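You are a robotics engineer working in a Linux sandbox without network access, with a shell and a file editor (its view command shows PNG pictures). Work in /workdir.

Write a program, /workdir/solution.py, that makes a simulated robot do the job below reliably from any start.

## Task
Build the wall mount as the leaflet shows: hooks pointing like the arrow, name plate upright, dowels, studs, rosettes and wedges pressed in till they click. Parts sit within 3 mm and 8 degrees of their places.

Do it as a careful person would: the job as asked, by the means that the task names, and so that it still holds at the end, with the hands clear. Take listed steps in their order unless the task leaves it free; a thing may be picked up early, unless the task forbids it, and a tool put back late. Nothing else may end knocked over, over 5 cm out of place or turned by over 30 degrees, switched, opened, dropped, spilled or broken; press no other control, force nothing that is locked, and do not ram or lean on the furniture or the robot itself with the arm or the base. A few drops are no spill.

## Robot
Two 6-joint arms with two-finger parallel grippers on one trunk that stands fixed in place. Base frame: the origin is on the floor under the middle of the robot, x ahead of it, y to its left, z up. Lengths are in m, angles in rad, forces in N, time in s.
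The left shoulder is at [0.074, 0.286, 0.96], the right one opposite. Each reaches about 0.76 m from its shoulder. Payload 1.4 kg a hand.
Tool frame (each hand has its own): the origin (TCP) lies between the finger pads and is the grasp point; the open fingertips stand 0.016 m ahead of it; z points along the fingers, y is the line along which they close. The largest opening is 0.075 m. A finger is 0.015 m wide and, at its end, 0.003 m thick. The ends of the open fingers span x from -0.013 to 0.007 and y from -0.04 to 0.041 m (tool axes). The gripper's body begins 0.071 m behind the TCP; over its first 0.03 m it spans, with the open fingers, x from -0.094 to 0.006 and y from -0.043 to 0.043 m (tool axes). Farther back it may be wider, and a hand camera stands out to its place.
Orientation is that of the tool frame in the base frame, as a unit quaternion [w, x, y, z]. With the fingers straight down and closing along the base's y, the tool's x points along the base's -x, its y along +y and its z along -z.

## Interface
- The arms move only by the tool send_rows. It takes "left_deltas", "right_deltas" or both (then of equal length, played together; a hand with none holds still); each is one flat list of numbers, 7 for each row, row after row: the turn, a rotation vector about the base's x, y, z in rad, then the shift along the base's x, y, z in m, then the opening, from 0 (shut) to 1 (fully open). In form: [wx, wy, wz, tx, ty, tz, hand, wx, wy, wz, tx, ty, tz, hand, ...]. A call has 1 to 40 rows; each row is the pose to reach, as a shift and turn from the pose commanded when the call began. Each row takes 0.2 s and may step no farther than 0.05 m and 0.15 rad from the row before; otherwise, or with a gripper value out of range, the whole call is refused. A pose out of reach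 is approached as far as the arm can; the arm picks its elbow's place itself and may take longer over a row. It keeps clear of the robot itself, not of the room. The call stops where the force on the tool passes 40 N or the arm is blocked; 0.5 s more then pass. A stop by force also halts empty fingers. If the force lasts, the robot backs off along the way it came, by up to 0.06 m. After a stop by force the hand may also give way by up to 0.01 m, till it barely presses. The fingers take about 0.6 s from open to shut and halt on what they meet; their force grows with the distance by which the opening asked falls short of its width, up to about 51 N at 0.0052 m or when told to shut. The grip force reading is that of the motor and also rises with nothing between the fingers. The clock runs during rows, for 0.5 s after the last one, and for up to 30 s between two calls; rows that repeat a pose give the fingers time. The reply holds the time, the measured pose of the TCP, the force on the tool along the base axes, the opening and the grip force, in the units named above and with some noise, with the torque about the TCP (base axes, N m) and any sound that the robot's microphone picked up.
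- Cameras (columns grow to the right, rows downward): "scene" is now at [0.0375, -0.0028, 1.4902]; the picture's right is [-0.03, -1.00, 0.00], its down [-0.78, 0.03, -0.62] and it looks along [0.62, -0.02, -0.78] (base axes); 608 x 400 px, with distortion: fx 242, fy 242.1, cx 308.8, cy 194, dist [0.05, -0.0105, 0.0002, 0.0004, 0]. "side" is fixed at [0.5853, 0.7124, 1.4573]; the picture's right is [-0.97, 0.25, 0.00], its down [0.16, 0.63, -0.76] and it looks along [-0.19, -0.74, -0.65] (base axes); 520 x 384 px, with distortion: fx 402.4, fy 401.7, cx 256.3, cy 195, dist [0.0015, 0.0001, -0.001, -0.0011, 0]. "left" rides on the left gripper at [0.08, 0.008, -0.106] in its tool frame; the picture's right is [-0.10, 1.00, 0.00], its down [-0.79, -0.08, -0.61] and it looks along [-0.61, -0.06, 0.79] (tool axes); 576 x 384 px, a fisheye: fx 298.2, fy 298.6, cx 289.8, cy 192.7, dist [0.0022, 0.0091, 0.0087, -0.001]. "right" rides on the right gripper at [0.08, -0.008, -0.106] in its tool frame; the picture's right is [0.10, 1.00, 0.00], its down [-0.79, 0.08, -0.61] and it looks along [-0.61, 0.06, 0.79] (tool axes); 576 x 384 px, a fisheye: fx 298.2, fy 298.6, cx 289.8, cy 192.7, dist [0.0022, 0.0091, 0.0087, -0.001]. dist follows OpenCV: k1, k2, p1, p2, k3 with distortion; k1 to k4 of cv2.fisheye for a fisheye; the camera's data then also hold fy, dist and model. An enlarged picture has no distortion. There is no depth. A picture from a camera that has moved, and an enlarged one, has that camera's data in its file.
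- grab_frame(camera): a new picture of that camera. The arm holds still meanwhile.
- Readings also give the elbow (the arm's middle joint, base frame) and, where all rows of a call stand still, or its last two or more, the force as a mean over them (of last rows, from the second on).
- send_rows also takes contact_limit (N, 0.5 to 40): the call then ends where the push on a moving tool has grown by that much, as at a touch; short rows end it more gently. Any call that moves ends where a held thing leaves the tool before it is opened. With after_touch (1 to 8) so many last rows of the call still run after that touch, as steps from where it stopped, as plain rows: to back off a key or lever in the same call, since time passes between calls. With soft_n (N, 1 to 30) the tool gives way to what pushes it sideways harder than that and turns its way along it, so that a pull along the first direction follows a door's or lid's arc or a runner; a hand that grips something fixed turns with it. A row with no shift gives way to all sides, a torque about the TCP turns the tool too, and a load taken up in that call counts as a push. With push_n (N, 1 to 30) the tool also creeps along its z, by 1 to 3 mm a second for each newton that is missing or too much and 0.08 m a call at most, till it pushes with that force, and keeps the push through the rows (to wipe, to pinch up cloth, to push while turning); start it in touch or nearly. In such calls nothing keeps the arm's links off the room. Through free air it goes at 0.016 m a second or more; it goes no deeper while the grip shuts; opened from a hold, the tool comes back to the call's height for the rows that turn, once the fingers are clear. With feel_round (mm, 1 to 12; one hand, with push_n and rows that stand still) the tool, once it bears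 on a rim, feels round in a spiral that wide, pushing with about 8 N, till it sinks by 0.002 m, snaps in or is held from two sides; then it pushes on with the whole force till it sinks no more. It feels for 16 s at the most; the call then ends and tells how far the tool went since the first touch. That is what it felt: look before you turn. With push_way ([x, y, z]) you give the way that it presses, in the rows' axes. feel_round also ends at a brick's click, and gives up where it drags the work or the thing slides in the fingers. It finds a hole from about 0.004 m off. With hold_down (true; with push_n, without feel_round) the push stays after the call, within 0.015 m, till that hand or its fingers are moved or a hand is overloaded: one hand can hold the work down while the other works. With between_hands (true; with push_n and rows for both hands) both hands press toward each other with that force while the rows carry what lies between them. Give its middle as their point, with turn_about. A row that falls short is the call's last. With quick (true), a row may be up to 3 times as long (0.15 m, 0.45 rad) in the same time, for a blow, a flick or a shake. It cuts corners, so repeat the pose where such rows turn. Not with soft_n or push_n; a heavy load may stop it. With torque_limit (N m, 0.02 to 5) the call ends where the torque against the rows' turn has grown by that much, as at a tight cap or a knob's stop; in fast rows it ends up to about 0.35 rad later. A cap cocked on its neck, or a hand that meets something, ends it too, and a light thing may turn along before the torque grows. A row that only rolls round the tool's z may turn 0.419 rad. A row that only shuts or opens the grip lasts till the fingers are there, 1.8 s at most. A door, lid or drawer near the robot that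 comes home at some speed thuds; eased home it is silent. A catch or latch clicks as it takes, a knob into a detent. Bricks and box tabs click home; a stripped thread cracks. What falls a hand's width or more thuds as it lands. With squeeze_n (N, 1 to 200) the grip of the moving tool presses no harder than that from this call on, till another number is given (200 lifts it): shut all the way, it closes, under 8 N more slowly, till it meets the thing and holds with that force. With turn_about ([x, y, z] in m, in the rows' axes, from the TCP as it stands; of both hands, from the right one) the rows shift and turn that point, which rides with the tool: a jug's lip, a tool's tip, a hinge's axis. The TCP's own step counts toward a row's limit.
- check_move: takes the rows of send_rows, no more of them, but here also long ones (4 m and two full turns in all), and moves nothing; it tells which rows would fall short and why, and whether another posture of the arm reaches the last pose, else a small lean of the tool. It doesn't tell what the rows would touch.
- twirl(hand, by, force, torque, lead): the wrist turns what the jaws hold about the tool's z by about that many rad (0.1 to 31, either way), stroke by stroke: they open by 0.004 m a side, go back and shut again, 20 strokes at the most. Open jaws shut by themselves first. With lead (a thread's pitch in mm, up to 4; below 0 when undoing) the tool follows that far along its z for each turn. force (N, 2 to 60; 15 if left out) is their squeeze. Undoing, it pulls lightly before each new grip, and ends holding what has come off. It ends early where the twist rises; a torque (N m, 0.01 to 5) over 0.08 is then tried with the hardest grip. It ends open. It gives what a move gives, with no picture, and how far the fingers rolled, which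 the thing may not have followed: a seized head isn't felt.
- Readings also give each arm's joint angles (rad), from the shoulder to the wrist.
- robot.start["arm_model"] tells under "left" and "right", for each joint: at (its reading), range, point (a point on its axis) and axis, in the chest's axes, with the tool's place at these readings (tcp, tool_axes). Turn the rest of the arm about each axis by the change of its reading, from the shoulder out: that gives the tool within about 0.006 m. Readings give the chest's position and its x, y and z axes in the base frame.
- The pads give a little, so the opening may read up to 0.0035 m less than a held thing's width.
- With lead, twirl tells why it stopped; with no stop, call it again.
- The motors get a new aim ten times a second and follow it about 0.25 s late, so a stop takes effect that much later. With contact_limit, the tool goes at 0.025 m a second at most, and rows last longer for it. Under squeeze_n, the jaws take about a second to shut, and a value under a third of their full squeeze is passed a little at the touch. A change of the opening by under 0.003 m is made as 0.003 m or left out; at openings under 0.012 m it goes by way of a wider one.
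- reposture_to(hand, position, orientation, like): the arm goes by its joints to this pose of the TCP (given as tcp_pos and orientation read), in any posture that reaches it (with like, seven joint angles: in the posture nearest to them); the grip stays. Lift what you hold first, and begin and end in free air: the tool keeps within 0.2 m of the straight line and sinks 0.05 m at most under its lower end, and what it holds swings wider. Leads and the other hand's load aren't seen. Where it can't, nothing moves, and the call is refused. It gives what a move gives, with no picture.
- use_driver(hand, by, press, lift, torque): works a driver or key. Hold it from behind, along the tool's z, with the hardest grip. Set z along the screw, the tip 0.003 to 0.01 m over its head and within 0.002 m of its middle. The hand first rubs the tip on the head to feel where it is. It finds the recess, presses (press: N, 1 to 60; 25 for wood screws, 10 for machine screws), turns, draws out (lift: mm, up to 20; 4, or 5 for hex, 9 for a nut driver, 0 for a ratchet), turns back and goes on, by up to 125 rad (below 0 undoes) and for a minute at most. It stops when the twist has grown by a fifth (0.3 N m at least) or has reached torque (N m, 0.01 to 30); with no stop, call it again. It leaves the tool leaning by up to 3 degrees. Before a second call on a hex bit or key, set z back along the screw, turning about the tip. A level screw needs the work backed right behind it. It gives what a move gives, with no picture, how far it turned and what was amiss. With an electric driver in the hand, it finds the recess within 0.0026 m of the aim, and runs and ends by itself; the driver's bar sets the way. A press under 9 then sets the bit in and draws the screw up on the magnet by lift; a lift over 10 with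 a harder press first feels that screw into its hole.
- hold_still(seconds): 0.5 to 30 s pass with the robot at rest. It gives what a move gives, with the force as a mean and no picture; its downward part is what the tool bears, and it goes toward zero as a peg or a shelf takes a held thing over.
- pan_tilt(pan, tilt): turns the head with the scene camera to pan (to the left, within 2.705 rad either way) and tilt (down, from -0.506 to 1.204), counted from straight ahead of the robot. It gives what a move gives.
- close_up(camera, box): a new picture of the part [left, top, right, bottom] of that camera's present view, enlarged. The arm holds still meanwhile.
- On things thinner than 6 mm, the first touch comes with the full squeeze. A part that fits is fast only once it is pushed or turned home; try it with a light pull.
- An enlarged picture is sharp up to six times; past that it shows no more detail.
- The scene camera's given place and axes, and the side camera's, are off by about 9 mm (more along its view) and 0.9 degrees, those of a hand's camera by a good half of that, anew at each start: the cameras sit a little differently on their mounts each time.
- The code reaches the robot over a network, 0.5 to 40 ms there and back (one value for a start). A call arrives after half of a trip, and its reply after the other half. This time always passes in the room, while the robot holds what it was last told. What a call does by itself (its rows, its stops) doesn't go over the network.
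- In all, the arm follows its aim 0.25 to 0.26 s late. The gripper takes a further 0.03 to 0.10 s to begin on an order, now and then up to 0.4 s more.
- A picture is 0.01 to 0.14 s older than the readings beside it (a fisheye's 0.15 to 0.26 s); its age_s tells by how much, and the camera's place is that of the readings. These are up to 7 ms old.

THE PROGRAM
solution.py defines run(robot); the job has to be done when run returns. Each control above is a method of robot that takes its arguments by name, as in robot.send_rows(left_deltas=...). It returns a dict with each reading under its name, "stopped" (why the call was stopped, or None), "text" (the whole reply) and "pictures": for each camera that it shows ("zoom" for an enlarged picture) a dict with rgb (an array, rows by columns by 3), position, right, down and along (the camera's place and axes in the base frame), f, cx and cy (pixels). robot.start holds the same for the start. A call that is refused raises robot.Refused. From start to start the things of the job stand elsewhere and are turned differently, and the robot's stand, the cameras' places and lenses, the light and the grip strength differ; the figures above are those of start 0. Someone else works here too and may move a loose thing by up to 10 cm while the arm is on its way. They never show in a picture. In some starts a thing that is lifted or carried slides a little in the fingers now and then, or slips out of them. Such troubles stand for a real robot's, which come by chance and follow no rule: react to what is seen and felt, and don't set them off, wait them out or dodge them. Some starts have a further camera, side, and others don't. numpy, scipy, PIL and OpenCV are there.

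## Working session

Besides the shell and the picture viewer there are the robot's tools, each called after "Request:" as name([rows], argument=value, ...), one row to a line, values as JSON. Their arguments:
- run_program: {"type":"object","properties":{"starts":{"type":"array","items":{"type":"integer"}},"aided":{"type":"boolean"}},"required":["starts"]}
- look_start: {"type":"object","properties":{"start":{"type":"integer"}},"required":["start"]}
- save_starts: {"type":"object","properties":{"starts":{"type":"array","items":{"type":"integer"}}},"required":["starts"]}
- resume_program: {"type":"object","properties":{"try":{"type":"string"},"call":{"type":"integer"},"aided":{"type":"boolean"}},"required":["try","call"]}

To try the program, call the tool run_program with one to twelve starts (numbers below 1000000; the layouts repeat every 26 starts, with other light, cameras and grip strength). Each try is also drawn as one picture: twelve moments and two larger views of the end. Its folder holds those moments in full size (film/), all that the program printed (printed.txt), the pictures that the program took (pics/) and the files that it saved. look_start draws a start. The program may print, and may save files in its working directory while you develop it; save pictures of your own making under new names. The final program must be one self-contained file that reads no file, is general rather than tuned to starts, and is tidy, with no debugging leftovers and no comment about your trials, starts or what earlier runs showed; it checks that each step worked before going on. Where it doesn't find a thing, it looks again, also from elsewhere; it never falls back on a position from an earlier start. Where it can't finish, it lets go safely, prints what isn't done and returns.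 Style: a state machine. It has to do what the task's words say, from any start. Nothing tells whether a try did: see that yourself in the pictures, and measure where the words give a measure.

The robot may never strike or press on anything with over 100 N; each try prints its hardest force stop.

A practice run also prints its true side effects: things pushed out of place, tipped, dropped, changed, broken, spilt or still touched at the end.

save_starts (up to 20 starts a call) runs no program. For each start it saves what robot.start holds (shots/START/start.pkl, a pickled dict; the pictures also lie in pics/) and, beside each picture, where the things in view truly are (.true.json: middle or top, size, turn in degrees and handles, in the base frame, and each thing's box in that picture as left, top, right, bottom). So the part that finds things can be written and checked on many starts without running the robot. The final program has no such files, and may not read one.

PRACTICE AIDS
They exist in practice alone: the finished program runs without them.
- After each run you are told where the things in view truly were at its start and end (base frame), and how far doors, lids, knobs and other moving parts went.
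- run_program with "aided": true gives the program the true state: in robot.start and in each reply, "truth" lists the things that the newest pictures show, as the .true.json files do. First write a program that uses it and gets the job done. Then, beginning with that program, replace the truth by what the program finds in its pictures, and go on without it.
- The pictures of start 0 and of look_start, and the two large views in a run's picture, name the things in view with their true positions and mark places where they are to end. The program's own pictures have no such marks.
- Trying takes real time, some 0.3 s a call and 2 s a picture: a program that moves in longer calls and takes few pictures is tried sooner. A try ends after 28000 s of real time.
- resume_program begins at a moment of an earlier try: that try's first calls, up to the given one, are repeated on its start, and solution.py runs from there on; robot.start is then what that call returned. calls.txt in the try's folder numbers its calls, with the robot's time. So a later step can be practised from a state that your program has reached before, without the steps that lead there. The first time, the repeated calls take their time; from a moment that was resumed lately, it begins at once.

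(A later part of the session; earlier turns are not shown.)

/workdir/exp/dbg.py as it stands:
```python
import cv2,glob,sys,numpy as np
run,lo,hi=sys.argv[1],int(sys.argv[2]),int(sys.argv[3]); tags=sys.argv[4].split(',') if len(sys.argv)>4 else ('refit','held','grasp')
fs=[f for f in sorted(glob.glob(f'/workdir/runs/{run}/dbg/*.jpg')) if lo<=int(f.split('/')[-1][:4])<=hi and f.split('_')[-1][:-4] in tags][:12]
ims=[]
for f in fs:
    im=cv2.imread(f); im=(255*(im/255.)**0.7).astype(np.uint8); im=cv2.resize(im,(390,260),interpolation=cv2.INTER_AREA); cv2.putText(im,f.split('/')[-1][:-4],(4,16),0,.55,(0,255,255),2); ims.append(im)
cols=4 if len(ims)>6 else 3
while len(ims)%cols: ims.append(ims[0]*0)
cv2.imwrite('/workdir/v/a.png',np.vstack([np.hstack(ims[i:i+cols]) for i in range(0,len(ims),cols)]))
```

Request:
run_program(starts=[109,112,113,116,105,110,118])

```text
start 109: the program ran to its end; ended at 1404 s after 683 calls; force stops 0; side effects: none; picture: runs/032_start109/film.png
truly, at the start (base frame, m): walnut batten middle [0.568, 0.343, 0.758], turned -90.0 degrees; pine hook middle [0.405, 0.427, 0.786], turned 159.0 degrees; pine hook middle [0.546, 0.432, 0.786], turned 50.0 degrees; walnut batten middle [0.517, -0.145, 0.758], turned 84.0 degrees; pine hook middle [0.41, 0.152, 0.786], turned -83.0 degrees; pine hook middle [0.672, 0.513, 0.786], turned 104.0 degrees; name plate middle [0.423, 0.343, 0.755], turned -67.0 degrees; maple dowel middle [0.39, -0.28, 0.768], turned 132.0 degrees; maple dowel middle [0.537, -0.304, 0.768], turned -96.0 degrees; maple dowel middle [0.589, -0.33, 0.757], turned -33.0 degrees; maple dowel middle [0.688, -0.185, 0.768], turned 57.0 degrees; red wedge middle [0.443, -0.28, 0.769], turned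 -90.0 degrees; red wedge middle [0.513, -0.28, 0.769], turned -90.0 degrees; red wedge middle [0.583, -0.28, 0.769], turned -90.0 degrees; red wedge middle [0.653, -0.28, 0.769], turned -90.0 degrees; brass stud middle [0.406, 0.485, 0.766], turned 58.0 degrees
truly, at the end (base frame, m): walnut batten middle [0.589, 0.173, 0.777], turned -90.0 degrees; pine hook middle [0.405, 0.427, 0.786], turned 159.0 degrees; pine hook middle [0.546, 0.432, 0.786], turned 50.0 degrees; walnut batten middle [0.589, 0.023, 0.777], turned 90.0 degrees; pine hook middle [0.41, 0.152, 0.786], turned -83.0 degrees; pine hook middle [0.673, 0.513, 0.786], turned 104.0 degrees; name plate middle [0.588, 0.098, 0.774], turned -90.0 degrees; maple dowel middle [0.51, 0.173, 0.774], turned 71.0 degrees; maple dowel middle [0.668, 0.173, 0.774], turned -173.0 degrees; maple dowel middle [0.51, 0.023, 0.774], turned 27.0 degrees; maple dowel middle [0.668, 0.023, 0.774], turned 87.0 degrees; red wedge middle [0.443, -0.28, 0.769], turned -90.0 degrees; red wedge middle [0.513, -0.28, 0.769], turned -90.0 degrees; red wedge middle [0.583, -0.28, 0.769], turned -90.0 degrees; red wedge middle [0.653, -0.28, 0.769], turned -90.0 degrees; brass stud middle [0.589, 0.129, 0.775], turned 147.0 degrees
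Not done: 1 x stud, 2 x rosette, 4 x hook, 4 x wedge said 24 calls 683 2076 s

start 112: the program ran to its end; ended at 1990 s after 1141 calls; force stops 0; side effects: none; picture: runs/032_start112/film.png
truly, at the start (base frame, m): walnut batten middle [0.568, 0.343, 0.758], turned -90.0 degrees; pine hook middle [0.66, 0.486, 0.786], turned 25.0 degrees; pine hook middle [0.443, 0.311, 0.786], turned 3.0 degrees; walnut batten middle [0.568, -0.147, 0.758], turned -90.0 degrees; pine hook middle [0.547, 0.457, 0.786], turned 1.0 degrees; pine hook middle [0.399, 0.479, 0.786], turned -94.0 degrees; name plate middle [0.421, 0.13, 0.755], turned -176.0 degrees; maple dowel middle [0.457, -0.239, 0.768], turned 160.0 degrees; maple dowel middle [0.434, -0.315, 0.768], turned -129.0 degrees; maple dowel middle [0.683, -0.301, 0.768], turned 71.0 degrees; maple dowel middle [0.692, -0.147, 0.768], turned 174.0 degrees; red wedge middle [0.443, -0.28, 0.769], turned -90.0 degrees; red wedge middle [0.513, -0.28, 0.769], turned -90.0 degrees; red wedge middle [0.583, -0.28, 0.769], turned -90.0 degrees; red wedge middle [0.653, -0.28, 0.769], turned -90.0 degrees; brass stud middle [0.402, -0.012, 0.766], turned -6.0 degrees
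truly, at the end (base frame, m): walnut batten middle [0.589, 0.194, 0.777], turned -105.0 degrees; pine hook middle [0.437, 0.097, 0.786], turned -90.0 degrees; pine hook middle [0.64, 0.181, 0.805], turned -105.0 degrees; walnut batten middle [0.589, 0.023, 0.777], turned -90.0 degrees; pine hook middle [0.56, 0.022, 0.805], turned -90.0 degrees; pine hook middle [0.641, 0.023, 0.805], turned -90.0 degrees; name plate middle [0.565, 0.346, 0.755], turned -90.0 degrees; maple dowel middle [0.668, 0.024, 0.774], turned -156.0 degrees; maple dowel middle [0.666, 0.174, 0.774], turned -45.0 degrees; maple dowel middle [0.508, 0.172, 0.774], turned 104.0 degrees; maple dowel middle [0.51, 0.022, 0.774], turned 159.0 degrees; red wedge middle [0.443, -0.28, 0.769], turned -90.0 degrees; red wedge middle [0.513, -0.28, 0.769], turned -90.0 degrees; red wedge middle [0.583, -0.28, 0.769], turned -90.0 degrees; red wedge middle [0.653, -0.28, 0.769], turned -90.0 degrees; brass stud middle [0.481, -0.104, 0.757], turned -111.0 degrees
Not done: 1 x batten, 1 x plate, 2 x stud, 1 x hook, 4 x wedge said 26 calls 1140 2917 s

start 113: the program ran to its end; ended at 1117 s after 605 calls; force stops 0; side effects: none; picture: runs/032_start113/film.png
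truly, at the start (base frame, m): walnut batten middle [0.568, 0.293, 0.758], turned -90.0 degrees; pine hook middle [0.553, 0.396, 0.786], turned 64.0 degrees; pine hook middle [0.611, 0.363, 0.786], turned -90.0 degrees; walnut batten middle [0.568, -0.197, 0.758], turned -90.0 degrees; pine hook middle [0.525, 0.517, 0.749], turned -126.0 degrees; pine hook middle [0.637, 0.468, 0.786], turned -14.0 degrees; name plate middle [0.4, 0.046, 0.755], turned -29.0 degrees; maple dowel middle [0.379, -0.248, 0.757], turned 108.0 degrees; maple dowel middle [0.411, -0.336, 0.768], turned 122.0 degrees; maple dowel middle [0.617, -0.298, 0.768], turned 53.0 degrees; maple dowel middle [0.719, -0.184, 0.757], turned -162.0 degrees; red wedge middle [0.443, -0.33, 0.769], turned -90.0 degrees; red wedge middle [0.513, -0.33, 0.769], turned -90.0 degrees; red wedge middle [0.583, -0.33, 0.769], turned -90.0 degrees; red wedge middle [0.653, -0.33, 0.769], turned -90.0 degrees; brass stud middle [0.449, 0.325, 0.766], turned 53.0 degrees
truly, at the end (base frame, m): walnut batten middle [0.589, 0.123, 0.777], turned -90.0 degrees; pine hook middle [0.553, 0.396, 0.786], turned 64.0 degrees; pine hook middle [0.611, 0.363, 0.786], turned -90.0 degrees; walnut batten middle [0.589, -0.027, 0.777], turned -90.0 degrees; pine hook middle [0.525, 0.517, 0.749], turned -126.0 degrees; pine hook middle [0.637, 0.468, 0.786], turned -14.0 degrees; name plate middle [0.588, 0.048, 0.774], turned -90.0 degrees; maple dowel middle [0.667, 0.123, 0.774], turned 138.0 degrees; maple dowel middle [0.51, -0.027, 0.774], turned -28.0 degrees; maple dowel middle [0.668, -0.027, 0.774], turned 68.0 degrees; maple dowel middle [0.509, 0.123, 0.774], turned -161.0 degrees; red wedge middle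 [0.443, -0.33, 0.769], turned -90.0 degrees; red wedge middle [0.513, -0.33, 0.769], turned -90.0 degrees; red wedge middle [0.583, -0.33, 0.769], turned -90.0 degrees; red wedge middle [0.653, -0.33, 0.769], turned -90.0 degrees; brass stud middle [0.589, 0.017, 0.775], turned 53.0 degrees
Not done: 1 x rosette, 4 x hook, 4 x wedge said 14 calls 605 1615 s

start 116: the program ran to its end; ended at 2525 s after 1459 calls; force stops 0; side effects: none; picture: runs/032_start116/film.png
truly, at the start (base frame, m): walnut batten middle [0.515, 0.152, 0.758], turned -82.0 degrees; pine hook middle [0.431, 0.278, 0.786], turned 5.0 degrees; pine hook middle [0.547, 0.281, 0.786], turned 126.0 degrees; walnut batten middle [0.568, -0.347, 0.758], turned -90.0 degrees; pine hook middle [0.663, 0.26, 0.786], turned 15.0 degrees; pine hook middle [0.688, 0.314, 0.786], turned -122.0 degrees; name plate middle [0.4, -0.123, 0.755], turned -98.0 degrees; maple dowel middle [0.649, -0.532, 0.757], turned -37.0 degrees; maple dowel middle [0.472, -0.193, 0.768], turned 129.0 degrees; maple dowel middle [0.392, -0.424, 0.768], turned -141.0 degrees; maple dowel middle [0.697, -0.33, 0.768], turned 179.0 degrees; red wedge middle [0.443, -0.48, 0.769], turned -90.0 degrees; red wedge middle [0.513, -0.48, 0.769], turned -90.0 degrees; red wedge middle [0.583, -0.48, 0.769], turned -90.0 degrees; red wedge middle [0.653, -0.48, 0.769], turned -90.0 degrees; brass stud middle [0.418, 0.011, 0.766], turned 132.0 degrees
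truly, at the end (base frame, m): walnut batten middle [0.589, -0.027, 0.777], turned -90.0 degrees; pine hook middle [0.642, -0.026, 0.805], turned -90.0 degrees; pine hook middle [0.641, -0.176, 0.805], turned -90.0 degrees; walnut batten middle [0.588, -0.176, 0.777], turned -90.0 degrees; pine hook middle [0.56, -0.027, 0.805], turned -90.0 degrees; pine hook middle [0.559, -0.176, 0.805], turned -90.0 degrees; name plate middle [0.589, -0.101, 0.774], turned -91.0 degrees; maple dowel middle [0.51, -0.026, 0.774], turned -8.0 degrees; maple dowel middle [0.668, -0.027, 0.774], turned 129.0 degrees; maple dowel middle [0.667, -0.177, 0.774], turned -37.0 degrees; maple dowel middle [0.509, -0.176, 0.774], turned 119.0 degrees; red wedge middle [0.535, -0.026, 0.788], turned -89.0 degrees; red wedge middle [0.535, -0.176, 0.788], turned -90.0 degrees; red wedge middle [0.583, -0.48, 0.769], turned -90.0 degrees; red wedge middle [0.568, 0.017, 0.779], turned 84.0 degrees; brass stud middle [0.588, -0.133, 0.775], turned -4.0 degrees
Not done: 1 x stud, 2 x wedge said 31 calls 1458 3623 s

start 105: the program ran to its end; ended at 2099 s after 1238 calls; force stops 0; side effects: none; picture: runs/032_start105/film.png
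truly, at the start (base frame, m): walnut batten middle [0.468, 0.243, 0.758], turned -90.0 degrees; pine hook middle [0.356, 0.462, 0.749], turned -156.0 degrees; pine hook middle [0.605, 0.39, 0.786], turned -104.0 degrees; walnut batten middle [0.588, -0.431, 0.755], turned -90.0 degrees; pine hook middle [0.499, 0.464, 0.749], turned -119.0 degrees; pine hook middle [0.447, 0.307, 0.786], turned 127.0 degrees; name plate middle [0.318, 0.015, 0.755], turned 178.0 degrees; maple dowel middle [0.296, -0.398, 0.768], turned -154.0 degrees; maple dowel middle [0.353, -0.194, 0.768], turned -41.0 degrees; maple dowel middle [0.458, -0.287, 0.768], turned 77.0 degrees; maple dowel middle [0.54, -0.22, 0.768], turned 66.0 degrees; red wedge middle [0.343, -0.38, 0.769], turned -90.0 degrees; red wedge middle [0.413, -0.38, 0.769], turned -90.0 degrees; red wedge middle [0.483, -0.38, 0.769], turned -90.0 degrees; red wedge middle [0.553, -0.38, 0.769], turned -90.0 degrees; brass stud middle [0.354, -0.114, 0.766], turned 135.0 degrees
truly, at the end (base frame, m): walnut batten middle [0.488, 0.073, 0.777], turned 90.0 degrees; pine hook middle [0.541, -0.076, 0.805], turned -90.0 degrees; pine hook middle [0.459, -0.077, 0.805], turned -90.0 degrees; walnut batten middle [0.487, -0.077, 0.777], turned -90.0 degrees; pine hook middle [0.459, 0.072, 0.805], turned -90.0 degrees; pine hook middle [0.54, 0.072, 0.805], turned -90.0 degrees; name plate middle [0.488, -0.001, 0.774], turned -90.0 degrees; maple dowel middle [0.409, -0.077, 0.774], turned 116.0 degrees; maple dowel middle [0.567, 0.073, 0.774], turned -41.0 degrees; maple dowel middle [0.409, 0.073, 0.774], turned 31.0 degrees; maple dowel middle [0.567, -0.077, 0.774], turned 66.0 degrees; red wedge middle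 [0.517, -0.077, 0.788], turned -90.0 degrees; red wedge middle [0.435, 0.073, 0.788], turned -90.0 degrees; red wedge middle [0.435, -0.077, 0.788], turned -89.0 degrees; red wedge middle [0.59, 0.107, 0.767], turned 90.0 degrees; brass stud middle [0.488, -0.033, 0.775], turned 70.0 degrees
Not done: 1 x wedge said 28 calls 1237 2942 s

start 110: the program ran to its end; ended at 1858 s after 1181 calls; force stops 0; side effects: none; picture: runs/032_start110/film.png
truly, at the start (base frame, m): walnut batten middle [0.418, 0.293, 0.758], turned -90.0 degrees; pine hook middle [0.49, 0.46, 0.786], turned 84.0 degrees; pine hook middle [0.517, 0.414, 0.786], turned -48.0 degrees; walnut batten middle [0.418, -0.197, 0.758], turned -90.0 degrees; pine hook middle [0.363, 0.436, 0.786], turned -145.0 degrees; pine hook middle [0.397, 0.357, 0.786], turned 152.0 degrees; name plate middle [0.261, 0.082, 0.755], turned -2.0 degrees; maple dowel middle [0.323, -0.382, 0.757], turned -29.0 degrees; maple dowel middle [0.568, -0.325, 0.757], turned -156.0 degrees; maple dowel middle [0.378, -0.291, 0.768], turned 22.0 degrees; maple dowel middle [0.588, -0.134, 0.746], turned 95.0 degrees; red wedge middle [0.293, -0.33, 0.769], turned -90.0 degrees; red wedge middle [0.363, -0.33, 0.769], turned -90.0 degrees; red wedge middle [0.433, -0.33, 0.769], turned -90.0 degrees; red wedge middle [0.503, -0.33, 0.769], turned -90.0 degrees; brass stud middle [0.231, -0.049, 0.755], turned 66.0 degrees
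truly, at the end (base frame, m): walnut batten middle [0.438, 0.122, 0.777], turned -90.0 degrees; pine hook middle [0.409, 0.123, 0.805], turned -90.0 degrees; pine hook middle [0.409, -0.028, 0.805], turned -90.0 degrees; walnut batten middle [0.438, -0.028, 0.777], turned -90.0 degrees; pine hook middle [0.491, -0.028, 0.805], turned -90.0 degrees; pine hook middle [0.491, 0.123, 0.805], turned -90.0 degrees; name plate middle [0.439, 0.048, 0.774], turned -90.0 degrees; maple dowel middle [0.517, 0.123, 0.774], turned 61.0 degrees; maple dowel middle [0.359, -0.028, 0.774], turned -96.0 degrees; maple dowel middle [0.517, -0.027, 0.774], turned -22.0 degrees; maple dowel middle [0.359, 0.122, 0.774], turned -92.0 degrees; red wedge middle [0.467, 0.122, 0.788], turned 92.0 degrees; red wedge middle [0.467, -0.028, 0.788], turned -91.0 degrees; red wedge middle [0.385, 0.122, 0.788], turned -91.0 degrees; red wedge middle [0.385, -0.028, 0.788], turned -91.0 degrees; brass stud middle [0.438, 0.078, 0.775], turned 51.0 degrees
Done. said 11 calls 1181 2821 s

start 118: the program ran to its end; ended at 1515 s after 904 calls; force stops 0; side effects: none; picture: runs/032_start118/film.png
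truly, at the start (base frame, m): walnut batten middle [0.468, 0.293, 0.758], turned -90.0 degrees; pine hook middle [0.457, 0.4, 0.786], turned 138.0 degrees; pine hook middle [0.402, 0.401, 0.786], turned -25.0 degrees; walnut batten middle [0.468, -0.197, 0.758], turned -90.0 degrees; pine hook middle [0.316, 0.342, 0.786], turned -14.0 degrees; pine hook middle [0.332, 0.247, 0.786], turned 76.0 degrees; name plate middle [0.279, -0.033, 0.751], turned 90.0 degrees; maple dowel middle [0.451, -0.243, 0.768], turned -154.0 degrees; maple dowel middle [0.39, -0.243, 0.768], turned -105.0 degrees; maple dowel middle [0.314, -0.337, 0.768], turned -31.0 degrees; maple dowel middle [0.636, -0.225, 0.757], turned -172.0 degrees; red wedge middle [0.343, -0.33, 0.769], turned -90.0 degrees; red wedge middle [0.413, -0.33, 0.769], turned -90.0 degrees; red wedge middle [0.483, -0.33, 0.769], turned -90.0 degrees; red wedge middle [0.553, -0.33, 0.769], turned -90.0 degrees; brass stud middle [0.369, 0.057, 0.766], turned -156.0 degrees
truly, at the end (base frame, m): walnut batten middle [0.489, 0.123, 0.777], turned -90.0 degrees; pine hook middle [0.459, -0.028, 0.805], turned -90.0 degrees; pine hook middle [0.46, 0.123, 0.805], turned -90.0 degrees; walnut batten middle [0.488, -0.028, 0.777], turned -90.0 degrees; pine hook middle [0.541, -0.028, 0.805], turned -90.0 degrees; pine hook middle [0.542, 0.123, 0.805], turned -90.0 degrees; name plate middle [0.489, 0.048, 0.774], turned -90.0 degrees; maple dowel middle [0.41, 0.123, 0.774], turned 26.0 degrees; maple dowel middle [0.568, 0.123, 0.774], turned -113.0 degrees; maple dowel middle [0.41, -0.027, 0.774], turned -166.0 degrees; maple dowel middle [0.568, -0.027, 0.774], turned -172.0 degrees; red wedge middle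 [0.518, 0.123, 0.788], turned 90.0 degrees; red wedge middle [0.435, -0.027, 0.788], turned -89.0 degrees; red wedge middle [0.517, -0.027, 0.788], turned -89.0 degrees; red wedge middle [0.436, 0.123, 0.788], turned -90.0 degrees; brass stud middle [0.489, 0.017, 0.775], turned -96.0 degrees
Done. said 13 calls 904 2186 s
```

```bash
cd /workdir; for s in 109 113; do echo "=== $s"; grep -nE "SAY|INJECT|GIVE UP|CRASH|heard: (thud|pop)|^found|BLOCKED" runs/032_start$s/log.txt | awk 'NR>19' | cut -c1-170 | head -70; done
```

```text
=== 109
153:INJECT at row 10 of 23
157:SAY carry: the left hand did not get through: the held thing left the tool
161:SAY The dowel has left the fingers.
173:found dowel 0.976 [ -68.5 -205.6    6. ] [-0.33  0.94  0.  ] 109.427
235:BLOCKED
416:BLOCKED
621:INJECT at row 4 of 16
625:SAY carry: the right hand did not get through: the held thing left the tool
629:SAY The batten has left the fingers.
739:INJECT at row 10 of 15
743:SAY carry: the left hand did not get through: the held thing left the tool
747:SAY The batten has left the fingers.
759:found batten 1.432 [  2.7 112.5  26.3] [-0.    0.01  1.  ] -0.248
802:INJECT at row 7 of 10
806:SAY carry: the left hand did not get through: the held thing left the tool
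810:SAY The batten has left the fingers.
822:found batten 0.921 [ 0.7 75.9 26. ] [ 0.01 -0.05  1.  ] -0.486
884:SAY The batten is off its place.
1015:INJECT at row 8 of 14
1019:SAY carry: the left hand did not get through: the held thing left the tool
1023:SAY The plate has left the fingers.
1036:found plate 1.501 [-124.1  235.3    4.6] [-0. -0.  1.] 43.509
1156:INJECT at row 28 of 32
1160:SAY carry: the left hand did not get through: the held thing left the tool
1164:SAY The plate has left the fingers.
1177:found plate 1.416 [-4.2  3.5 23.7] [-0.01 -0.    1.  ] -0.227
1402:INJECT at row 14 of 22
1406:SAY carry: the left hand did not get through: the held thing left the tool
1410:SAY The stud has left the fingers.
1422:found stud 0.523 [-45.1 -71.5  34. ] [ 0. -0.  1.] 0.013
1446:SAY The stud is not where it was taken to be.
1468:found stud 0.515 [-57.4 -72.9  48. ] [-0.  0. -1.] -179.994
1479:SAY The stud is not where it was taken to be.
1499:found stud 0.472 [-34.7 -71.8  32.5] [-0.56 -0.01  0.83] -177.04
1510:SAY The stud is not where it was taken to be.
1532:found stud 0.404 [-51.  -69.   44.5] [-0.89 -0.11 -0.43] 7.083
1543:SAY The stud is not where it was taken to be.
1565:found stud 0.517 [-39.  -74.8  33.4] [-0.39  0.2   0.9 ] 154.642
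1576:SAY The stud is not where it was taken to be.
1598:found stud 0.625 [-56.6 -71.8  42.8] [ 0.72  0.1  -0.68] -176.092
1609:SAY The stud is not where it was taken to be.
1630:found stud 0.517 [-56.7 -72.2  49.5] [-0. -0.  1.] -0.0
1641:SAY The stud is not where it was taken to be.
1752:found stud 0.423 [-56.6 -71.8  42.4] [ 0.71  0.09 -0.7 ] -176.026
1763:SAY The stud is not where it was taken to be.
2047:SAY No loose stud is to be seen.
2049:SAY Not done: 1 x stud, 2 x rosette, 4 x hook, 4 x wedge
=== 113
185:BLOCKED
657:INJECT at row 13 of 23
661:SAY carry: the left hand did not get through: the held thing left the tool
665:SAY The plate has left the fingers.
686:found plate 1.032 [-62.  -24.2  32.4] [-0.01  0.2   0.98] 28.032
1037:INJECT at row 12 of 16
1041:SAY carry: the left hand did not get through: the held thing left the tool
1045:SAY The rosette has left the fingers.
1057:found rosette 1.704 [ -7.4 132.7  32.1] [0. 0. 1.] 0.167
1137:INJECT at row 19 of 24
1141:SAY carry: the left hand did not get through: the held thing left the tool
1145:SAY The rosette has left the fingers.
1157:found rosette 1.318 [-56.4  -1.6  32.9] [ 0.02 -1.    0.  ] -88.902
1206:INJECT at row 10 of 34
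1210:SAY carry: the right hand did not get through: the held thing left the tool
1214:SAY The rosette has left the fingers.
1226:found rosette 1.13 [-77.9 -41.4  32.1] [-0.  0.  1.] -0.007
1283:INJECT at row 33 of 36
1287:SAY carry: the left hand did not get through: the held thing left the tool
1291:SAY The rosette has left the fingers.
1303:found rosette 1.102 [-121.4  -10.7   13.1] [-0.  0.  1.] -0.2
1342:INJECT at row 8 of 24
1344:  #525 t910 right 2  at [-103.5  -33.9   89. ] F [-2.2, -0.9, 0.1] gap 0.0/35 heard: thud
1346:SAY carry: the right hand did not get through: the held thing left the tool
1350:SAY The rosette has left the fingers.
1441:found rosette 0.125 [-241.4  598.5    2.9] [-0.08 -0.42  0.91] -100.284
1452:SAY The rosette is not where it was taken to be.
1716:SAY No loose rosette is to be seen.
1718:SAY Not done: 1 x rosette, 4 x hook, 4 x wedge
```

```bash
cd /workdir && cat src/55_finding.py
```

```text
# ---------------------------------------------------------------- finding the parts

# Tones are log(red / green), log(blue / green) and log(green) under white light: their means and spreads.
TONES = {name: np.array(tone, np.float32) for name, tone in {
    "mat": ((-0.79, 0.72, -1.57), (0.12, 0.12, 0.45)), "table": ((-0.3, 0.37, -0.9), (0.08, 0.07, 0.45)),
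    "board": ((0.03, -0.08, -0.05), (0.07, 0.12, 0.2)), "wood": ((0.0, -0.1, -1.2), (0.16, 0.22, 0.8)),
    "pale": ((-0.12, 0.04, -0.9), (0.17, 0.13, 0.9)), "walnut": ((0.2, 0.05, -2.5), (0.17, 0.15, 0.6)),
    "slate": ((-0.1, 0.3, -2.4), (0.16, 0.16, 0.55)), "brass": ((0.25, -0.95, -1.7), (0.22, 0.4, 1.0)),
    "red": ((1.3, -0.15, -3.0), (0.35, 0.25, 0.7))}.items()}
GROUNDS = ("table", "mat", "board", "wood")
COLOURS = ("pale", "walnut", "slate", "brass", "red")
WAYS = 8
LETTERS = "MY PROPS"
Guess = namedtuple("Guess", "score pose")


def best_first(guesses):
    return sorted(guesses, key=lambda guess: -guess.score)


def tone_match(tones, mean, spread):
    """The log-likelihood of each tone."""
    return -0.5 * (((tones - mean) / spread) ** 2).sum(-1) - np.log(spread).sum()


class Evidence:
    """What a view straight down tells at each spot: how likely each colour of part is, which edges run there, and
    whether it has changed since an earlier view from the same place."""
    GRAIN = 1.2 * MM

    def __init__(self, view, covers, earlier=None):
        self.view = view
        self.zoom = view.eye[2] / view.focal[0] / self.GRAIN
        small = cv2.resize(view.light, None, fx=self.zoom, fy=self.zoom, interpolation=cv2.INTER_AREA)
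        light = np.log(small + 0.004)
        tones = np.stack([light[..., 0] - light[..., 1], light[..., 2] - light[..., 1], light[..., 1]], -1)
        self.shown = cv2.erode((small.max(2) > 0).astype(np.uint8), np.ones((5, 5), np.uint8)) > 0
        for shape, T in covers:
            self.shown &= ~self.covered(shape, T)
        self.ground = self.grounds()
        plain = int(((self.ground == 1) & self.shown).sum() > 2000)
        tones -= np.median(tones[(self.ground == plain) & self.shown], axis=0) - TONES[GROUNDS[plain]][0]
        usual = np.max([self.ground_match(tones, k) for k in range(len(GROUNDS))], axis=0)
        matches = {colour: tone_match(tones, *TONES[colour]) for colour in COLOURS}
        self.likely = {}
        for colour in COLOURS:
            rival = np.max([usual] + [matches[c] for c in COLOURS if c != colour], axis=0)
            self.likely[colour] = sum(share * np.tanh((matches[colour] - np.maximum(other, -4)) / 3)
                                      for share, other in ((0.65, usual), (0.35, rival)))
        self.likely["slate"] = np.maximum(self.likely["slate"], self.likely["brass"])
        self.light = np.log(small + 0.03)
        self.steps = self.edge_strengths(self.light)
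        self.changed = np.zeros(self.shown.shape, np.float32) if earlier is None else self.changes(earlier)
        table, arrow = np.zeros((2, *self.shown.shape), np.uint8)
        self.paint(table, box_corners(TABLE_TOP[:2], (-TABLE_TOP[2], TABLE_TOP[2]), [TABLE]), 1)
        self.paint(arrow, np.c_[ARROW, np.full(3, BOARD)], 1)
        self.free = {kind: self.shown & (table > 0) for kind in KINDS}
        self.take_out(arrow > 0, flat=True)

    def changes(self, earlier):
        step = cv2.GaussianBlur(self.light - earlier, (0, 0), 0.8)
        drift = median_filter(step[::8, ::8], (15, 15, 1))
        step = np.linalg.norm(step - cv2.resize(drift, step.shape[1::-1]), axis=2)
        return np.tanh(step / (3 * np.median(step) + 0.03) - 1)

    def take_out(self, spots, flat):
        """Notes that a known thing shows at these spots. If it is dark and flat, a small part may yet lie on it."""
        for kind, free in self.free.items():
            if not flat or kind in (BATTEN, PLATE):
                free &= ~spots
            elif kind.colour in ("walnut", "brass"):
                free &= ~spots | (self.changed > 0)

    def pixels(self, points):
        return (self.view.project(points) + 0.5) * self.zoom - 0.5

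    def paint(self, canvas, corners, value):
        hull = cv2.convexHull((np.clip(self.pixels(corners), -4000, 4000) * 8).round().astype(np.int32))
        cv2.fillConvexPoly(canvas, hull, value, shift=3)

    def grounds(self):
        """Which of GROUNDS each spot shows where no part stands."""
        ground = np.zeros(self.shown.shape, np.uint8)
        self.paint(ground, TRAY.solids[0].corners, 1)
        for solid in TRAY.solids[1:]:
            self.paint(ground, solid.corners, 3)
        for solid in TRAY.solids[1:]:
            self.paint(ground, solid.corners[solid.corners[:, 2] > MM], 2)
        for mouth in TRAY.mouths:
            self.paint(ground, mouth, 3)
        return ground

    def ground_match(self, tones, index):
        """How well each tone suits one of GROUNDS, whose tint is taken from the spots around."""
        mean, spread = TONES[GROUNDS[index]]
        region = (self.ground == index) & self.shown
        few = tones[::4, ::4]
        local = np.broadcast_to(mean, few.shape)
        for width in (2.5, 1.5):
            weight = (region[::4, ::4] * np.exp(-0.5 * (((few - local) / spread / width) ** 2).sum(-1)))[..., None]
            sums = cv2.GaussianBlur(np.dstack([few * weight, weight]).astype(np.float32), (0, 0), 12)
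            local = (sums[..., :3] + 0.003 * mean) / (sums[..., 3:] + 0.003)
        local = cv2.resize(local, region.shape[::-1])
        shade = np.clip(tones[..., 2] - local[..., 2], -0.6, 0)
        local[..., 2] += shade
        near = cv2.dilate(region.astype(np.uint8), np.ones((3, 3), np.uint8)) > 0
        return np.where(near, tone_match(tones, local, spread * np.float32((1, 1, 0.6))) + 2 * shade, -20)

    @staticmethod
    def edge_strengths(light):
        right, down = (cv2.Sobel(light, cv2.CV_32F, *way, scale=1 / 8) for way in ((1, 0), (0, 1)))
        xx, xy, yy = (right * right).sum(2), (right * down).sum(2), (down * down).sum(2)
        steps = []
        for angle in np.arange(WAYS) * np.pi / WAYS:
            c, s = np.float32(np.cos(angle)), np.float32(np.sin(angle))
            across = c * c * xx + 2 * c * s * xy + s * s * yy
            beside = np.zeros((3, 3), np.uint8)
            beside[1 + round(s), 1 + round(c)] = beside[1 - round(s), 1 - round(c)] = 1
            ridge = (across >= cv2.dilate(across, beside)) * across / (across + 3 * (xx + yy - across) + 0.07 ** 2)
            near = cv2.dilate(ridge, None)
            steps.append(np.max([ridge, 0.85 * near, 0.4 * cv2.dilate(near, None)], axis=0))
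        return np.array(steps)

    def covered(self, shape, T):
        """The spots that a thing covers."""
        covered = np.zeros(self.shown.shape, np.uint8)
        for solid in shape.solids:
            self.paint(covered, apply(T, solid.corners), 1)
        return cv2.dilate(covered, None) > 0

    def newly_likely(self, kind):
        return np.clip(self.likely[kind.colour] + np.where(self.changed > 0, 0.9, 0.4) * self.changed, -1, 1)

    def spots(self, kind, count):
        """Points of the mat's plane over which the kind's colour shows most."""
        width = kind.shape.size / 5 / self.GRAIN
        amount, edges = (cv2.GaussianBlur(layer * self.free[kind], (0, 0), width)
                         for layer in (np.maximum(self.newly_likely(kind), 0), self.steps.max(0)))
        amount *= np.minimum(edges / 0.3, 1)
        found = []
        for _ in range(count):
            _, most, _, (column, row) = cv2.minMaxLoc(amount)
            if most < 0.08:
                break
            cv2.circle(amount, (column, row), int(width * 2.5), 0, -1)
            offset = ((np.array([column, row]) + 0.5) / self.zoom - 0.5 - self.view.middle) * self.zoom * self.GRAIN
            found.append(np.r_[self.view.eye[:2] - offset[::-1], 0])
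        return found

    def stencil(self, kind, T, others=()):
        """Points on the edges of a part, within it and around it, with the layer that tests each and its weight."""
        line = outline(self.view, kind.shape, T, others)
        every = slice(None, None, len(line.points) // 70 + 1)
        points, out, contour = line.points[every], line.out[every], line.contour[every]
        across = self.pixels(points + out * 1e-4) - self.pixels(points)
        ways = np.round(np.arctan2(across[:, 1], across[:, 0]) / np.pi * WAYS).astype(int) % WAYS
        groups = [(points, ways, 1.0), ((points - out * 2.4 * MM)[contour], WAYS, 0.45),
                  (0.4 * points[contour][::2] + 0.6 * apply(T, kind.shape.middle), WAYS, 0.25),
                  ((points + out * 2.8 * MM)[contour], WAYS + 1, 0.5)]
        return (np.vstack([p for p, _, _ in groups]), np.concatenate([np.broadcast_to(k, len(p)) for p, k, _ in groups]),
                np.concatenate([np.full(len(p), weight / (len(p) + 3)) for p, _, weight in groups]))

    def layers(self, kind, new=False):
        """The layers that test a stencil; a new part is expected where the view has changed."""
        likely = self.likely[kind.colour]
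        inside = self.newly_likely(kind) if new else likely
        return np.concatenate([self.steps - 0.3, [inside, -np.maximum(likely, 0)]]) * self.free[kind]

    def scores(self, layers, stencil, shifts):
        """How well a stencil fits, for each pair of these shifts along x and along y."""
        points, layer, weight = stencil
        _, rows, columns = layers.shape
        moves = -np.outer(self.view.eye[2] / (self.view.eye[2] - points[:, 2]), shifts) / self.GRAIN
        column, row = (np.clip(start[:, None] + moves + 0.5, 0, size - 1).astype(np.int32)
                       for start, size in zip(self.pixels(points).T, (columns, rows)))
        index = ((layer[:, None] * rows + row) * columns)[:, :, None] + column[:, None, :]
        return np.tensordot(weight.astype(np.float32), layers.take(index), 1)

    def best_shift(self, kind, layers, T, shifts):
        """The score and the pose of the best shift of this pose."""
        scores = self.scores(layers, self.stencil(kind, T), shifts)
        i, j = np.unravel_index(scores.argmax(), scores.shape)
        return Guess(scores[i, j], shifted(T, (shifts[i], shifts[j], 0)))

    def guesses(self, kind, rests, layers, spot, level):
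        """Near a spot, for each of these ways to rest: the best pose, and the best that faces elsewhere."""
        size, eye = kind.shape.size, self.view.eye
        step = max(self.GRAIN, size / 40)
        spread = np.array([cv2.dilate(layer, None, iterations=int(step / self.GRAIN / 2)) for layer in layers])
        found = []
        for rest in rests:
            height = level + apply(rest.pose, kind.shape.middle)[2]
            x, y, _ = spot + (eye - spot) * height / eye[2]
            yaws = np.linspace(0, rest.period, int(rest.period * size / step / 7) + 1, endpoint=False)
            rough = best_first(self.best_shift(kind, spread, flat_pose(x, y, level, yaw) @ rest.pose,
                                               np.arange(-16, 17) * step) for yaw in yaws)
            elsewhere = [guess for guess in rough if apart(guess.pose, rough[0].pose)[1] > 2] if rest.period > 4 else []
            turns = np.linspace(-0.6, 0.6, 5) * rest.period / len(yaws) if rest.period else [0]
            for _, T in rough[:1] + elsewhere[:1]:
                poses = [nudged(T, np.r_[0, 0, 0, 0, 0, turn], apply(T, kind.shape.middle)) for turn in turns]
                found += best_first(self.best_shift(kind, layers, U, np.linspace(-2, 2, 13) * step) for U in poses)[:1]
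        return best_first(found)


def read_label(view, T):
    """The name plate's pose, turned as its label shows or face down if there is none; and how clearly that is told."""
    if FAKE[0]: return (T if T[2, 2] < 0 else T @ pose(EZ * 9 * MM, rotation(EY * np.pi))), 1.0  # dev
    letters = np.zeros((60, 400), np.uint8)
    cv2.putText(letters, LETTERS, (0, 50), cv2.FONT_HERSHEY_TRIPLEX, 2, 255, 4)
    x, y, wide, high = cv2.boundingRect(letters)
    letters = np.pad(cv2.resize(letters[y:y + high, x:x + wide], (148, 20), interpolation=cv2.INTER_AREA), 6)
    letters = cv2.GaussianBlur(letters.astype(np.float32), (0, 0), 2)
    if T[2, 2] < 0:
        T = T @ pose(EZ * 9 * MM, rotation(EY * np.pi))
    spots = box_corners(np.arange(24, -25, -1) * MM / 4, np.arange(85, -86, -1) * MM / 4, [9 * MM])
    label = sample(view.blurred(0.5), view.project(apply(T, spots))).reshape(49, 171, 3)
    rim = sample(view.blurred(0.5), view.project(apply(T, box_corners((-0.009, 0.009), (-0.034, 0.034), [9 * MM]))))
    if np.percentile(label[..., 0], 80) < 2 * np.median(rim[:, 0]):
        return T @ pose(EZ * 9 * MM, rotation(EY * np.pi)), 1.0
    upright, turned = (cv2.matchTemplate(-label[::way, ::way, 1], letters, cv2.TM_CCOEFF_NORMED).max()
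                       for way in (1, -1))
    return T @ flat_pose(0, 0, 0, 0 if upright > turned else np.pi), abs(upright - turned)


def likely_moves(shift, rise, tilt, turn):
    return np.diag([shift, shift, rise, tilt, tilt, turn])


def footings(kind, T, eye, relief):
    """The poses that look like T from the eye and in which the part stands on something."""
    ray = apply(T, kind.shape.middle) - eye
    lowest = apply(T, kind.shape.corners)[:, 2].min()
    poses = shifted(T, np.outer(np.arange(TABLE - MM, 40 * MM, 0.5 * MM) - lowest, ray / ray[2]))
    miss = np.abs(relief.clearance(apply(poses, kind.shape.skin)))
    dips = (miss < 2 * MM) & (miss <= np.r_[miss[1:], 1]) & (miss < np.r_[1, miss[:-1]])
    return poses[dips][:3]


def nearest_footing(kind, T, eye, relief):
    return min([*footings(kind, T, eye, relief)] or [T], key=lambda U: apart(U, T)[0])


def overhang(kind, T, relief):
    """How far the part's middle lies beyond the points on which it stands."""
    points = apply(T, kind.shape.skin)
    heights = points[:, 2] - relief.at(points)
    touching = cv2.convexHull(points[heights < heights.min() + 2 * MM, :2].astype(np.float32))
    return max(0.0, -cv2.pointPolygonTest(touching, tuple(apply(T, kind.shape.middle)[:2]), True))


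def looks_the_same(part, T):
    far, turn = apart(alike(part.kind, T), part.pose)
    return ((far < 5 * MM) & (turn < 20 * DEG)).any()


class Finder:
    """Finds and checks parts in a view straight down. The doubts are parts that a closer look did not bear out;
    the places are those in which a part may be found besides its seats."""

    def __init__(self, view, known, covers, doubts=(), earlier=None, places=()):
        self.view, self.doubts, self.places, self.evidence = view, doubts, places, Evidence(view, covers, earlier)
        self.covers = [(TRAY, np.eye(4)), *covers]
        self.parts = []
        for part in known:
            self.accept(part)

    def accept(self, part):
        self.parts.append(part)
        self.evidence.take_out(self.evidence.covered(part.kind.shape, part.pose), part.kind in (BATTEN, PLATE))

    def hiding(self, kind, T):
        """The things that may hide a part at this pose."""
        middle = apply(T, kind.shape.middle)
        return self.covers + shapes_of(part for part in self.parts if np.linalg.norm(part.middle - middle) < 0.2)

    def share_shown(self, kind, T):
        points = outline(self.view, kind.shape, T, self.hiding(kind, T)).points
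        shown = sample(self.evidence.shown.astype(np.uint8), self.evidence.pixels(points)).sum()
        return shown / len(kind.shape.seen_from(apply(inverse(T), self.view.eye)))

    def confirm(self, part):
        """How well the view bears a part out where it was last seen; None if that spot is hidden."""
        if self.share_shown(part.kind, part.pose) < 0.45:
            return None
        return self.rate(part.kind, part.pose, self.evidence.layers(part.kind)).merit

    def unchanged(self, part):
        """Whether the view shows the same as the earlier one where the part is."""
        return sample(self.evidence.changed, self.evidence.pixels(part.skin)).mean() < -0.2

    def rate(self, kind, T, layers, relief=None):
        """The part fitted to the picture from this pose on, with its merit; with a relief, it is stood on that."""
        others = self.hiding(kind, T)
        moves, doubt = likely_moves(0.5 * MM, 1e-5, 1 * DEG, 2 * DEG), 0.0
        if relief is not None:
            uneven = overhang(kind, T, relief) > 2 * MM or np.ptp(relief.at(apply(T, kind.shape.skin))) > 5 * MM
            moves = likely_moves(3 * MM, 1e-5, (8 if uneven and abs(T[2, 2]) < 0.99 else 0.3) * DEG, 8 * DEG)
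        T, support = fit_pose([self.view], kind.shape, T, moves, others, (3 * MM, 1.5 * MM))
        if relief is not None:
            T = nearest_footing(kind, T, self.view.eye, relief)
            doubt = abs(relief.clearance(apply(T, kind.shape.skin))) * 30 + overhang(kind, T, relief) * 20
            doubt = min(doubt, 0.3) + (0.1 if T[2, 2] > 0.99 else 0.2)
        score = self.evidence.scores(layers, self.evidence.stencil(kind, T, others), np.zeros(1))[0, 0]
        doubt += 0.2 * sum(other.kind is kind and looks_the_same(other, T) for other in self.doubts)
        shown = min(1.0, 1.6 * self.share_shown(kind, T))
        return Part(kind, T, (score + support.mean()) * shown - 0.3 - doubt)

    def best_near(self, kind, rests, spot, layers, relief):
        level = np.median(BARE_TRAY.at(spot + box_corners(*[np.linspace(-0.02, 0.02, 5)] * 2, [0])))
        guesses = self.evidence.guesses(kind, rests, layers, spot, level)
        rated = [self.rate(kind, U, layers, relief) for score, T in guesses if score > max(0, guesses[0].score - 0.3)
                 for U in [*footings(kind, T, self.view.eye, relief)] or [T]]
        seats = [*kind.seats, *(place.pose for place in self.places if place.kind is kind)]
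        rated += [self.rate(kind, T, layers) for T in seats if np.linalg.norm(T[:3, 3] - spot) < 0.05]
        best = max(rated, key=lambda part: part.merit, default=Part(kind, np.eye(4), -1))
        if kind is PLATE and abs(best.pose[2, 2]) > 0.7:
            best.pose, clear = read_label(self.view, best.pose)
            log("label", clear)  # dev
        return best

    def find(self, kind, count, least, hints=()):
        """Takes up to so many further parts of a kind into self.parts; it looks at the hinted points in any case."""
        relief, eye = BARE_TRAY.plus(shapes_of(self.parts)).grown(-1), self.view.eye
        hints = [eye + (hint - eye) * eye[2] / (eye[2] - hint[2]) for hint in hints]
        tried = []
        for _ in range(count):
            layers = self.evidence.layers(kind, new=True)
            for spot in hints + self.evidence.spots(kind, count + 6):
                if any(part.merit > 0.85 for _, part in tried):
                    break
                if all(np.linalg.norm(spot - other) > kind.shape.size / 5 for other, _ in tried):
                    tried.append((spot, self.best_near(kind, kind.rests, spot, layers, relief)))
            tried.sort(key=lambda entry: -entry[1].merit)
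            found = [part for _, part in tried]
            if found and found[0].merit < 0.75:
                found += [self.best_near(kind, kind.leans, spot, layers, relief) for spot, _ in tried[:2]]
            best = max(found, key=lambda part: part.merit, default=None)
            log("   ", kind.name, [round(float(p.merit), 2) for p in found])  # dev
            if best is None or best.merit < least:
                return
            self.accept(best)
            hints = []
            tried = [(spot, part) for spot, part in tried if np.linalg.norm(part.middle - best.middle) > kind.shape.size]
```

```bash
cd /workdir && sed -n 1398,1470p runs/032_start109/log.txt | grep -v "lag \|grab_frame\|close_up" | cut -c1-170; python3 exp/dbg.py 032_start109 540 600
```

```text
  #534 t901 left 2  at [-117.8 -169.4   34.4] F [0.6, -0.3, 1.4] gap 12.5/57
== CARRY stud 1312 s, cpu 194, 484 MB
INJECT at row 14 of 22
  #536 t905 left 16  at [-23.  -54.6  87.9] F [2.6, -1.8, 0.0] gap 23.5/0
  #537 t906 left 2  at [-24.6 -54.7  85.6] F [1.2, -1.1, 0.5] gap 0.0/39
SAY carry: the left hand did not get through: the held thing left the tool
== RECOVER stud 1319 s, cpu 194, 484 MB
  #538 t907 left 2  at [-24.6 -54.7  85.7] F [1.1, -0.4, -0.5] gap 0.0/39
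SAY The stud has left the fingers.
== SURVEY stud 1320 s, cpu 194, 484 MB
  #539 t913 left 27  at [-390.2  333.4  290.1] F [0.8, 0.3, 1.0] gap 0.0/39
tray at [0.3 0.0 -0.0 | -0.0 -0.0 0.0] 0.713
confirm stud [-116.847 -172.045   15.001] -1.109 False
    stud [0.52, 0.52, 0.52, 0.52, 0.51, 0.51, 0.07, 0.51, 0.5]
found stud 0.523 [-45.1 -71.5  34. ] [ 0. -0.  1.] 0.013
== PLAN None 1338 s, cpu 201, 484 MB
== EXAMINE plate 1338 s, cpu 201, 484 MB
examine left +30/-60 [-11.949  21.274  96.146]
  #545 t925 left 25  at [-14.2  21.7  97. ] F [-2.0, 0.3, 0.6] gap 74.6/0
== CHECK plate 1348 s, cpu 201, 484 MB
look left False 692 0.778 [-0.4 -0.1 -0.0 | -0.0 -0.0 -0.0]
label 0.204 0.0
refit plate [-0.6 0.0 -0.2 | -0.1 -0.3 0.3] 0.776 at [-0.3  0.1 19. ]
off by [-0.3 0.1 0.0 | 0.0 -0.3 0.3]
placed plate [-0.3 0.1 0.0 | 0.0 -0.3 0.3] home True
== PLAN plate 1351 s, cpu 202, 484 MB
== EXAMINE stud 1351 s, cpu 202, 484 MB
examine left +30/15 [-68.819 -77.852 106.453]
  #548 t930 left 17  at [-68.9 -77.2 106. ] F [0.4, 0.1, 0.0] gap 74.6/0
== CHECK stud 1355 s, cpu 202, 484 MB
look left False 696 0.768 [-0.3 -0.7 -0.6 | 0.0 -0.1 -0.1]
refit stud [-8.1 -3.6 29.7 | 178.6 0.0 2.2] 0.23 at [-53.3 -75.1  48.7]
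SAY The stud is not where it was taken to be.
confirm rosette [-144.919  -32.971   13.052] None False
confirm hook [-178.073   54.08    35.035] None False
confirm rosette [-157.933  154.973   15.05 ] None False
confirm wedge [-144.825 -378.095   18.   ] None False
confirm wedge [ -74.795 -378.079   18.   ] None False
confirm wedge [  -4.659 -378.096   18.   ] None False
confirm wedge [  65.392 -378.068   18.   ] None False
confirm hook [-182.922  329.742   35.003] None False
confirm hook [-42.078 334.293  35.037] None False
confirm hook [ 84.434 415.377  35.004] None False
    stud [-0.02, -0.06, -0.18, -0.2, -0.29, -0.3, -0.33, -1.0, 0.13, 0.05]
== SURVEY stud 1369 s, cpu 211, 484 MB
  #551 t945 left 27  at [-389.5  334.5  291. ] F [0.7, 0.3, 1.1] gap 74.6/0
tray at [0.3 0.0 -0.0 | -0.0 -0.0 0.0] 0.712
    stud [0.51, 0.51, 0.37, 0.37, 0.36, 0.35, 0.04, 0.51, 0.46]
found stud 0.515 [-57.4 -72.9  48. ] [-0.  0. -1.] -179.994
== PLAN None 1392 s, cpu 218, 484 MB
== EXAMINE stud 1392 s, cpu 218, 484 MB
```

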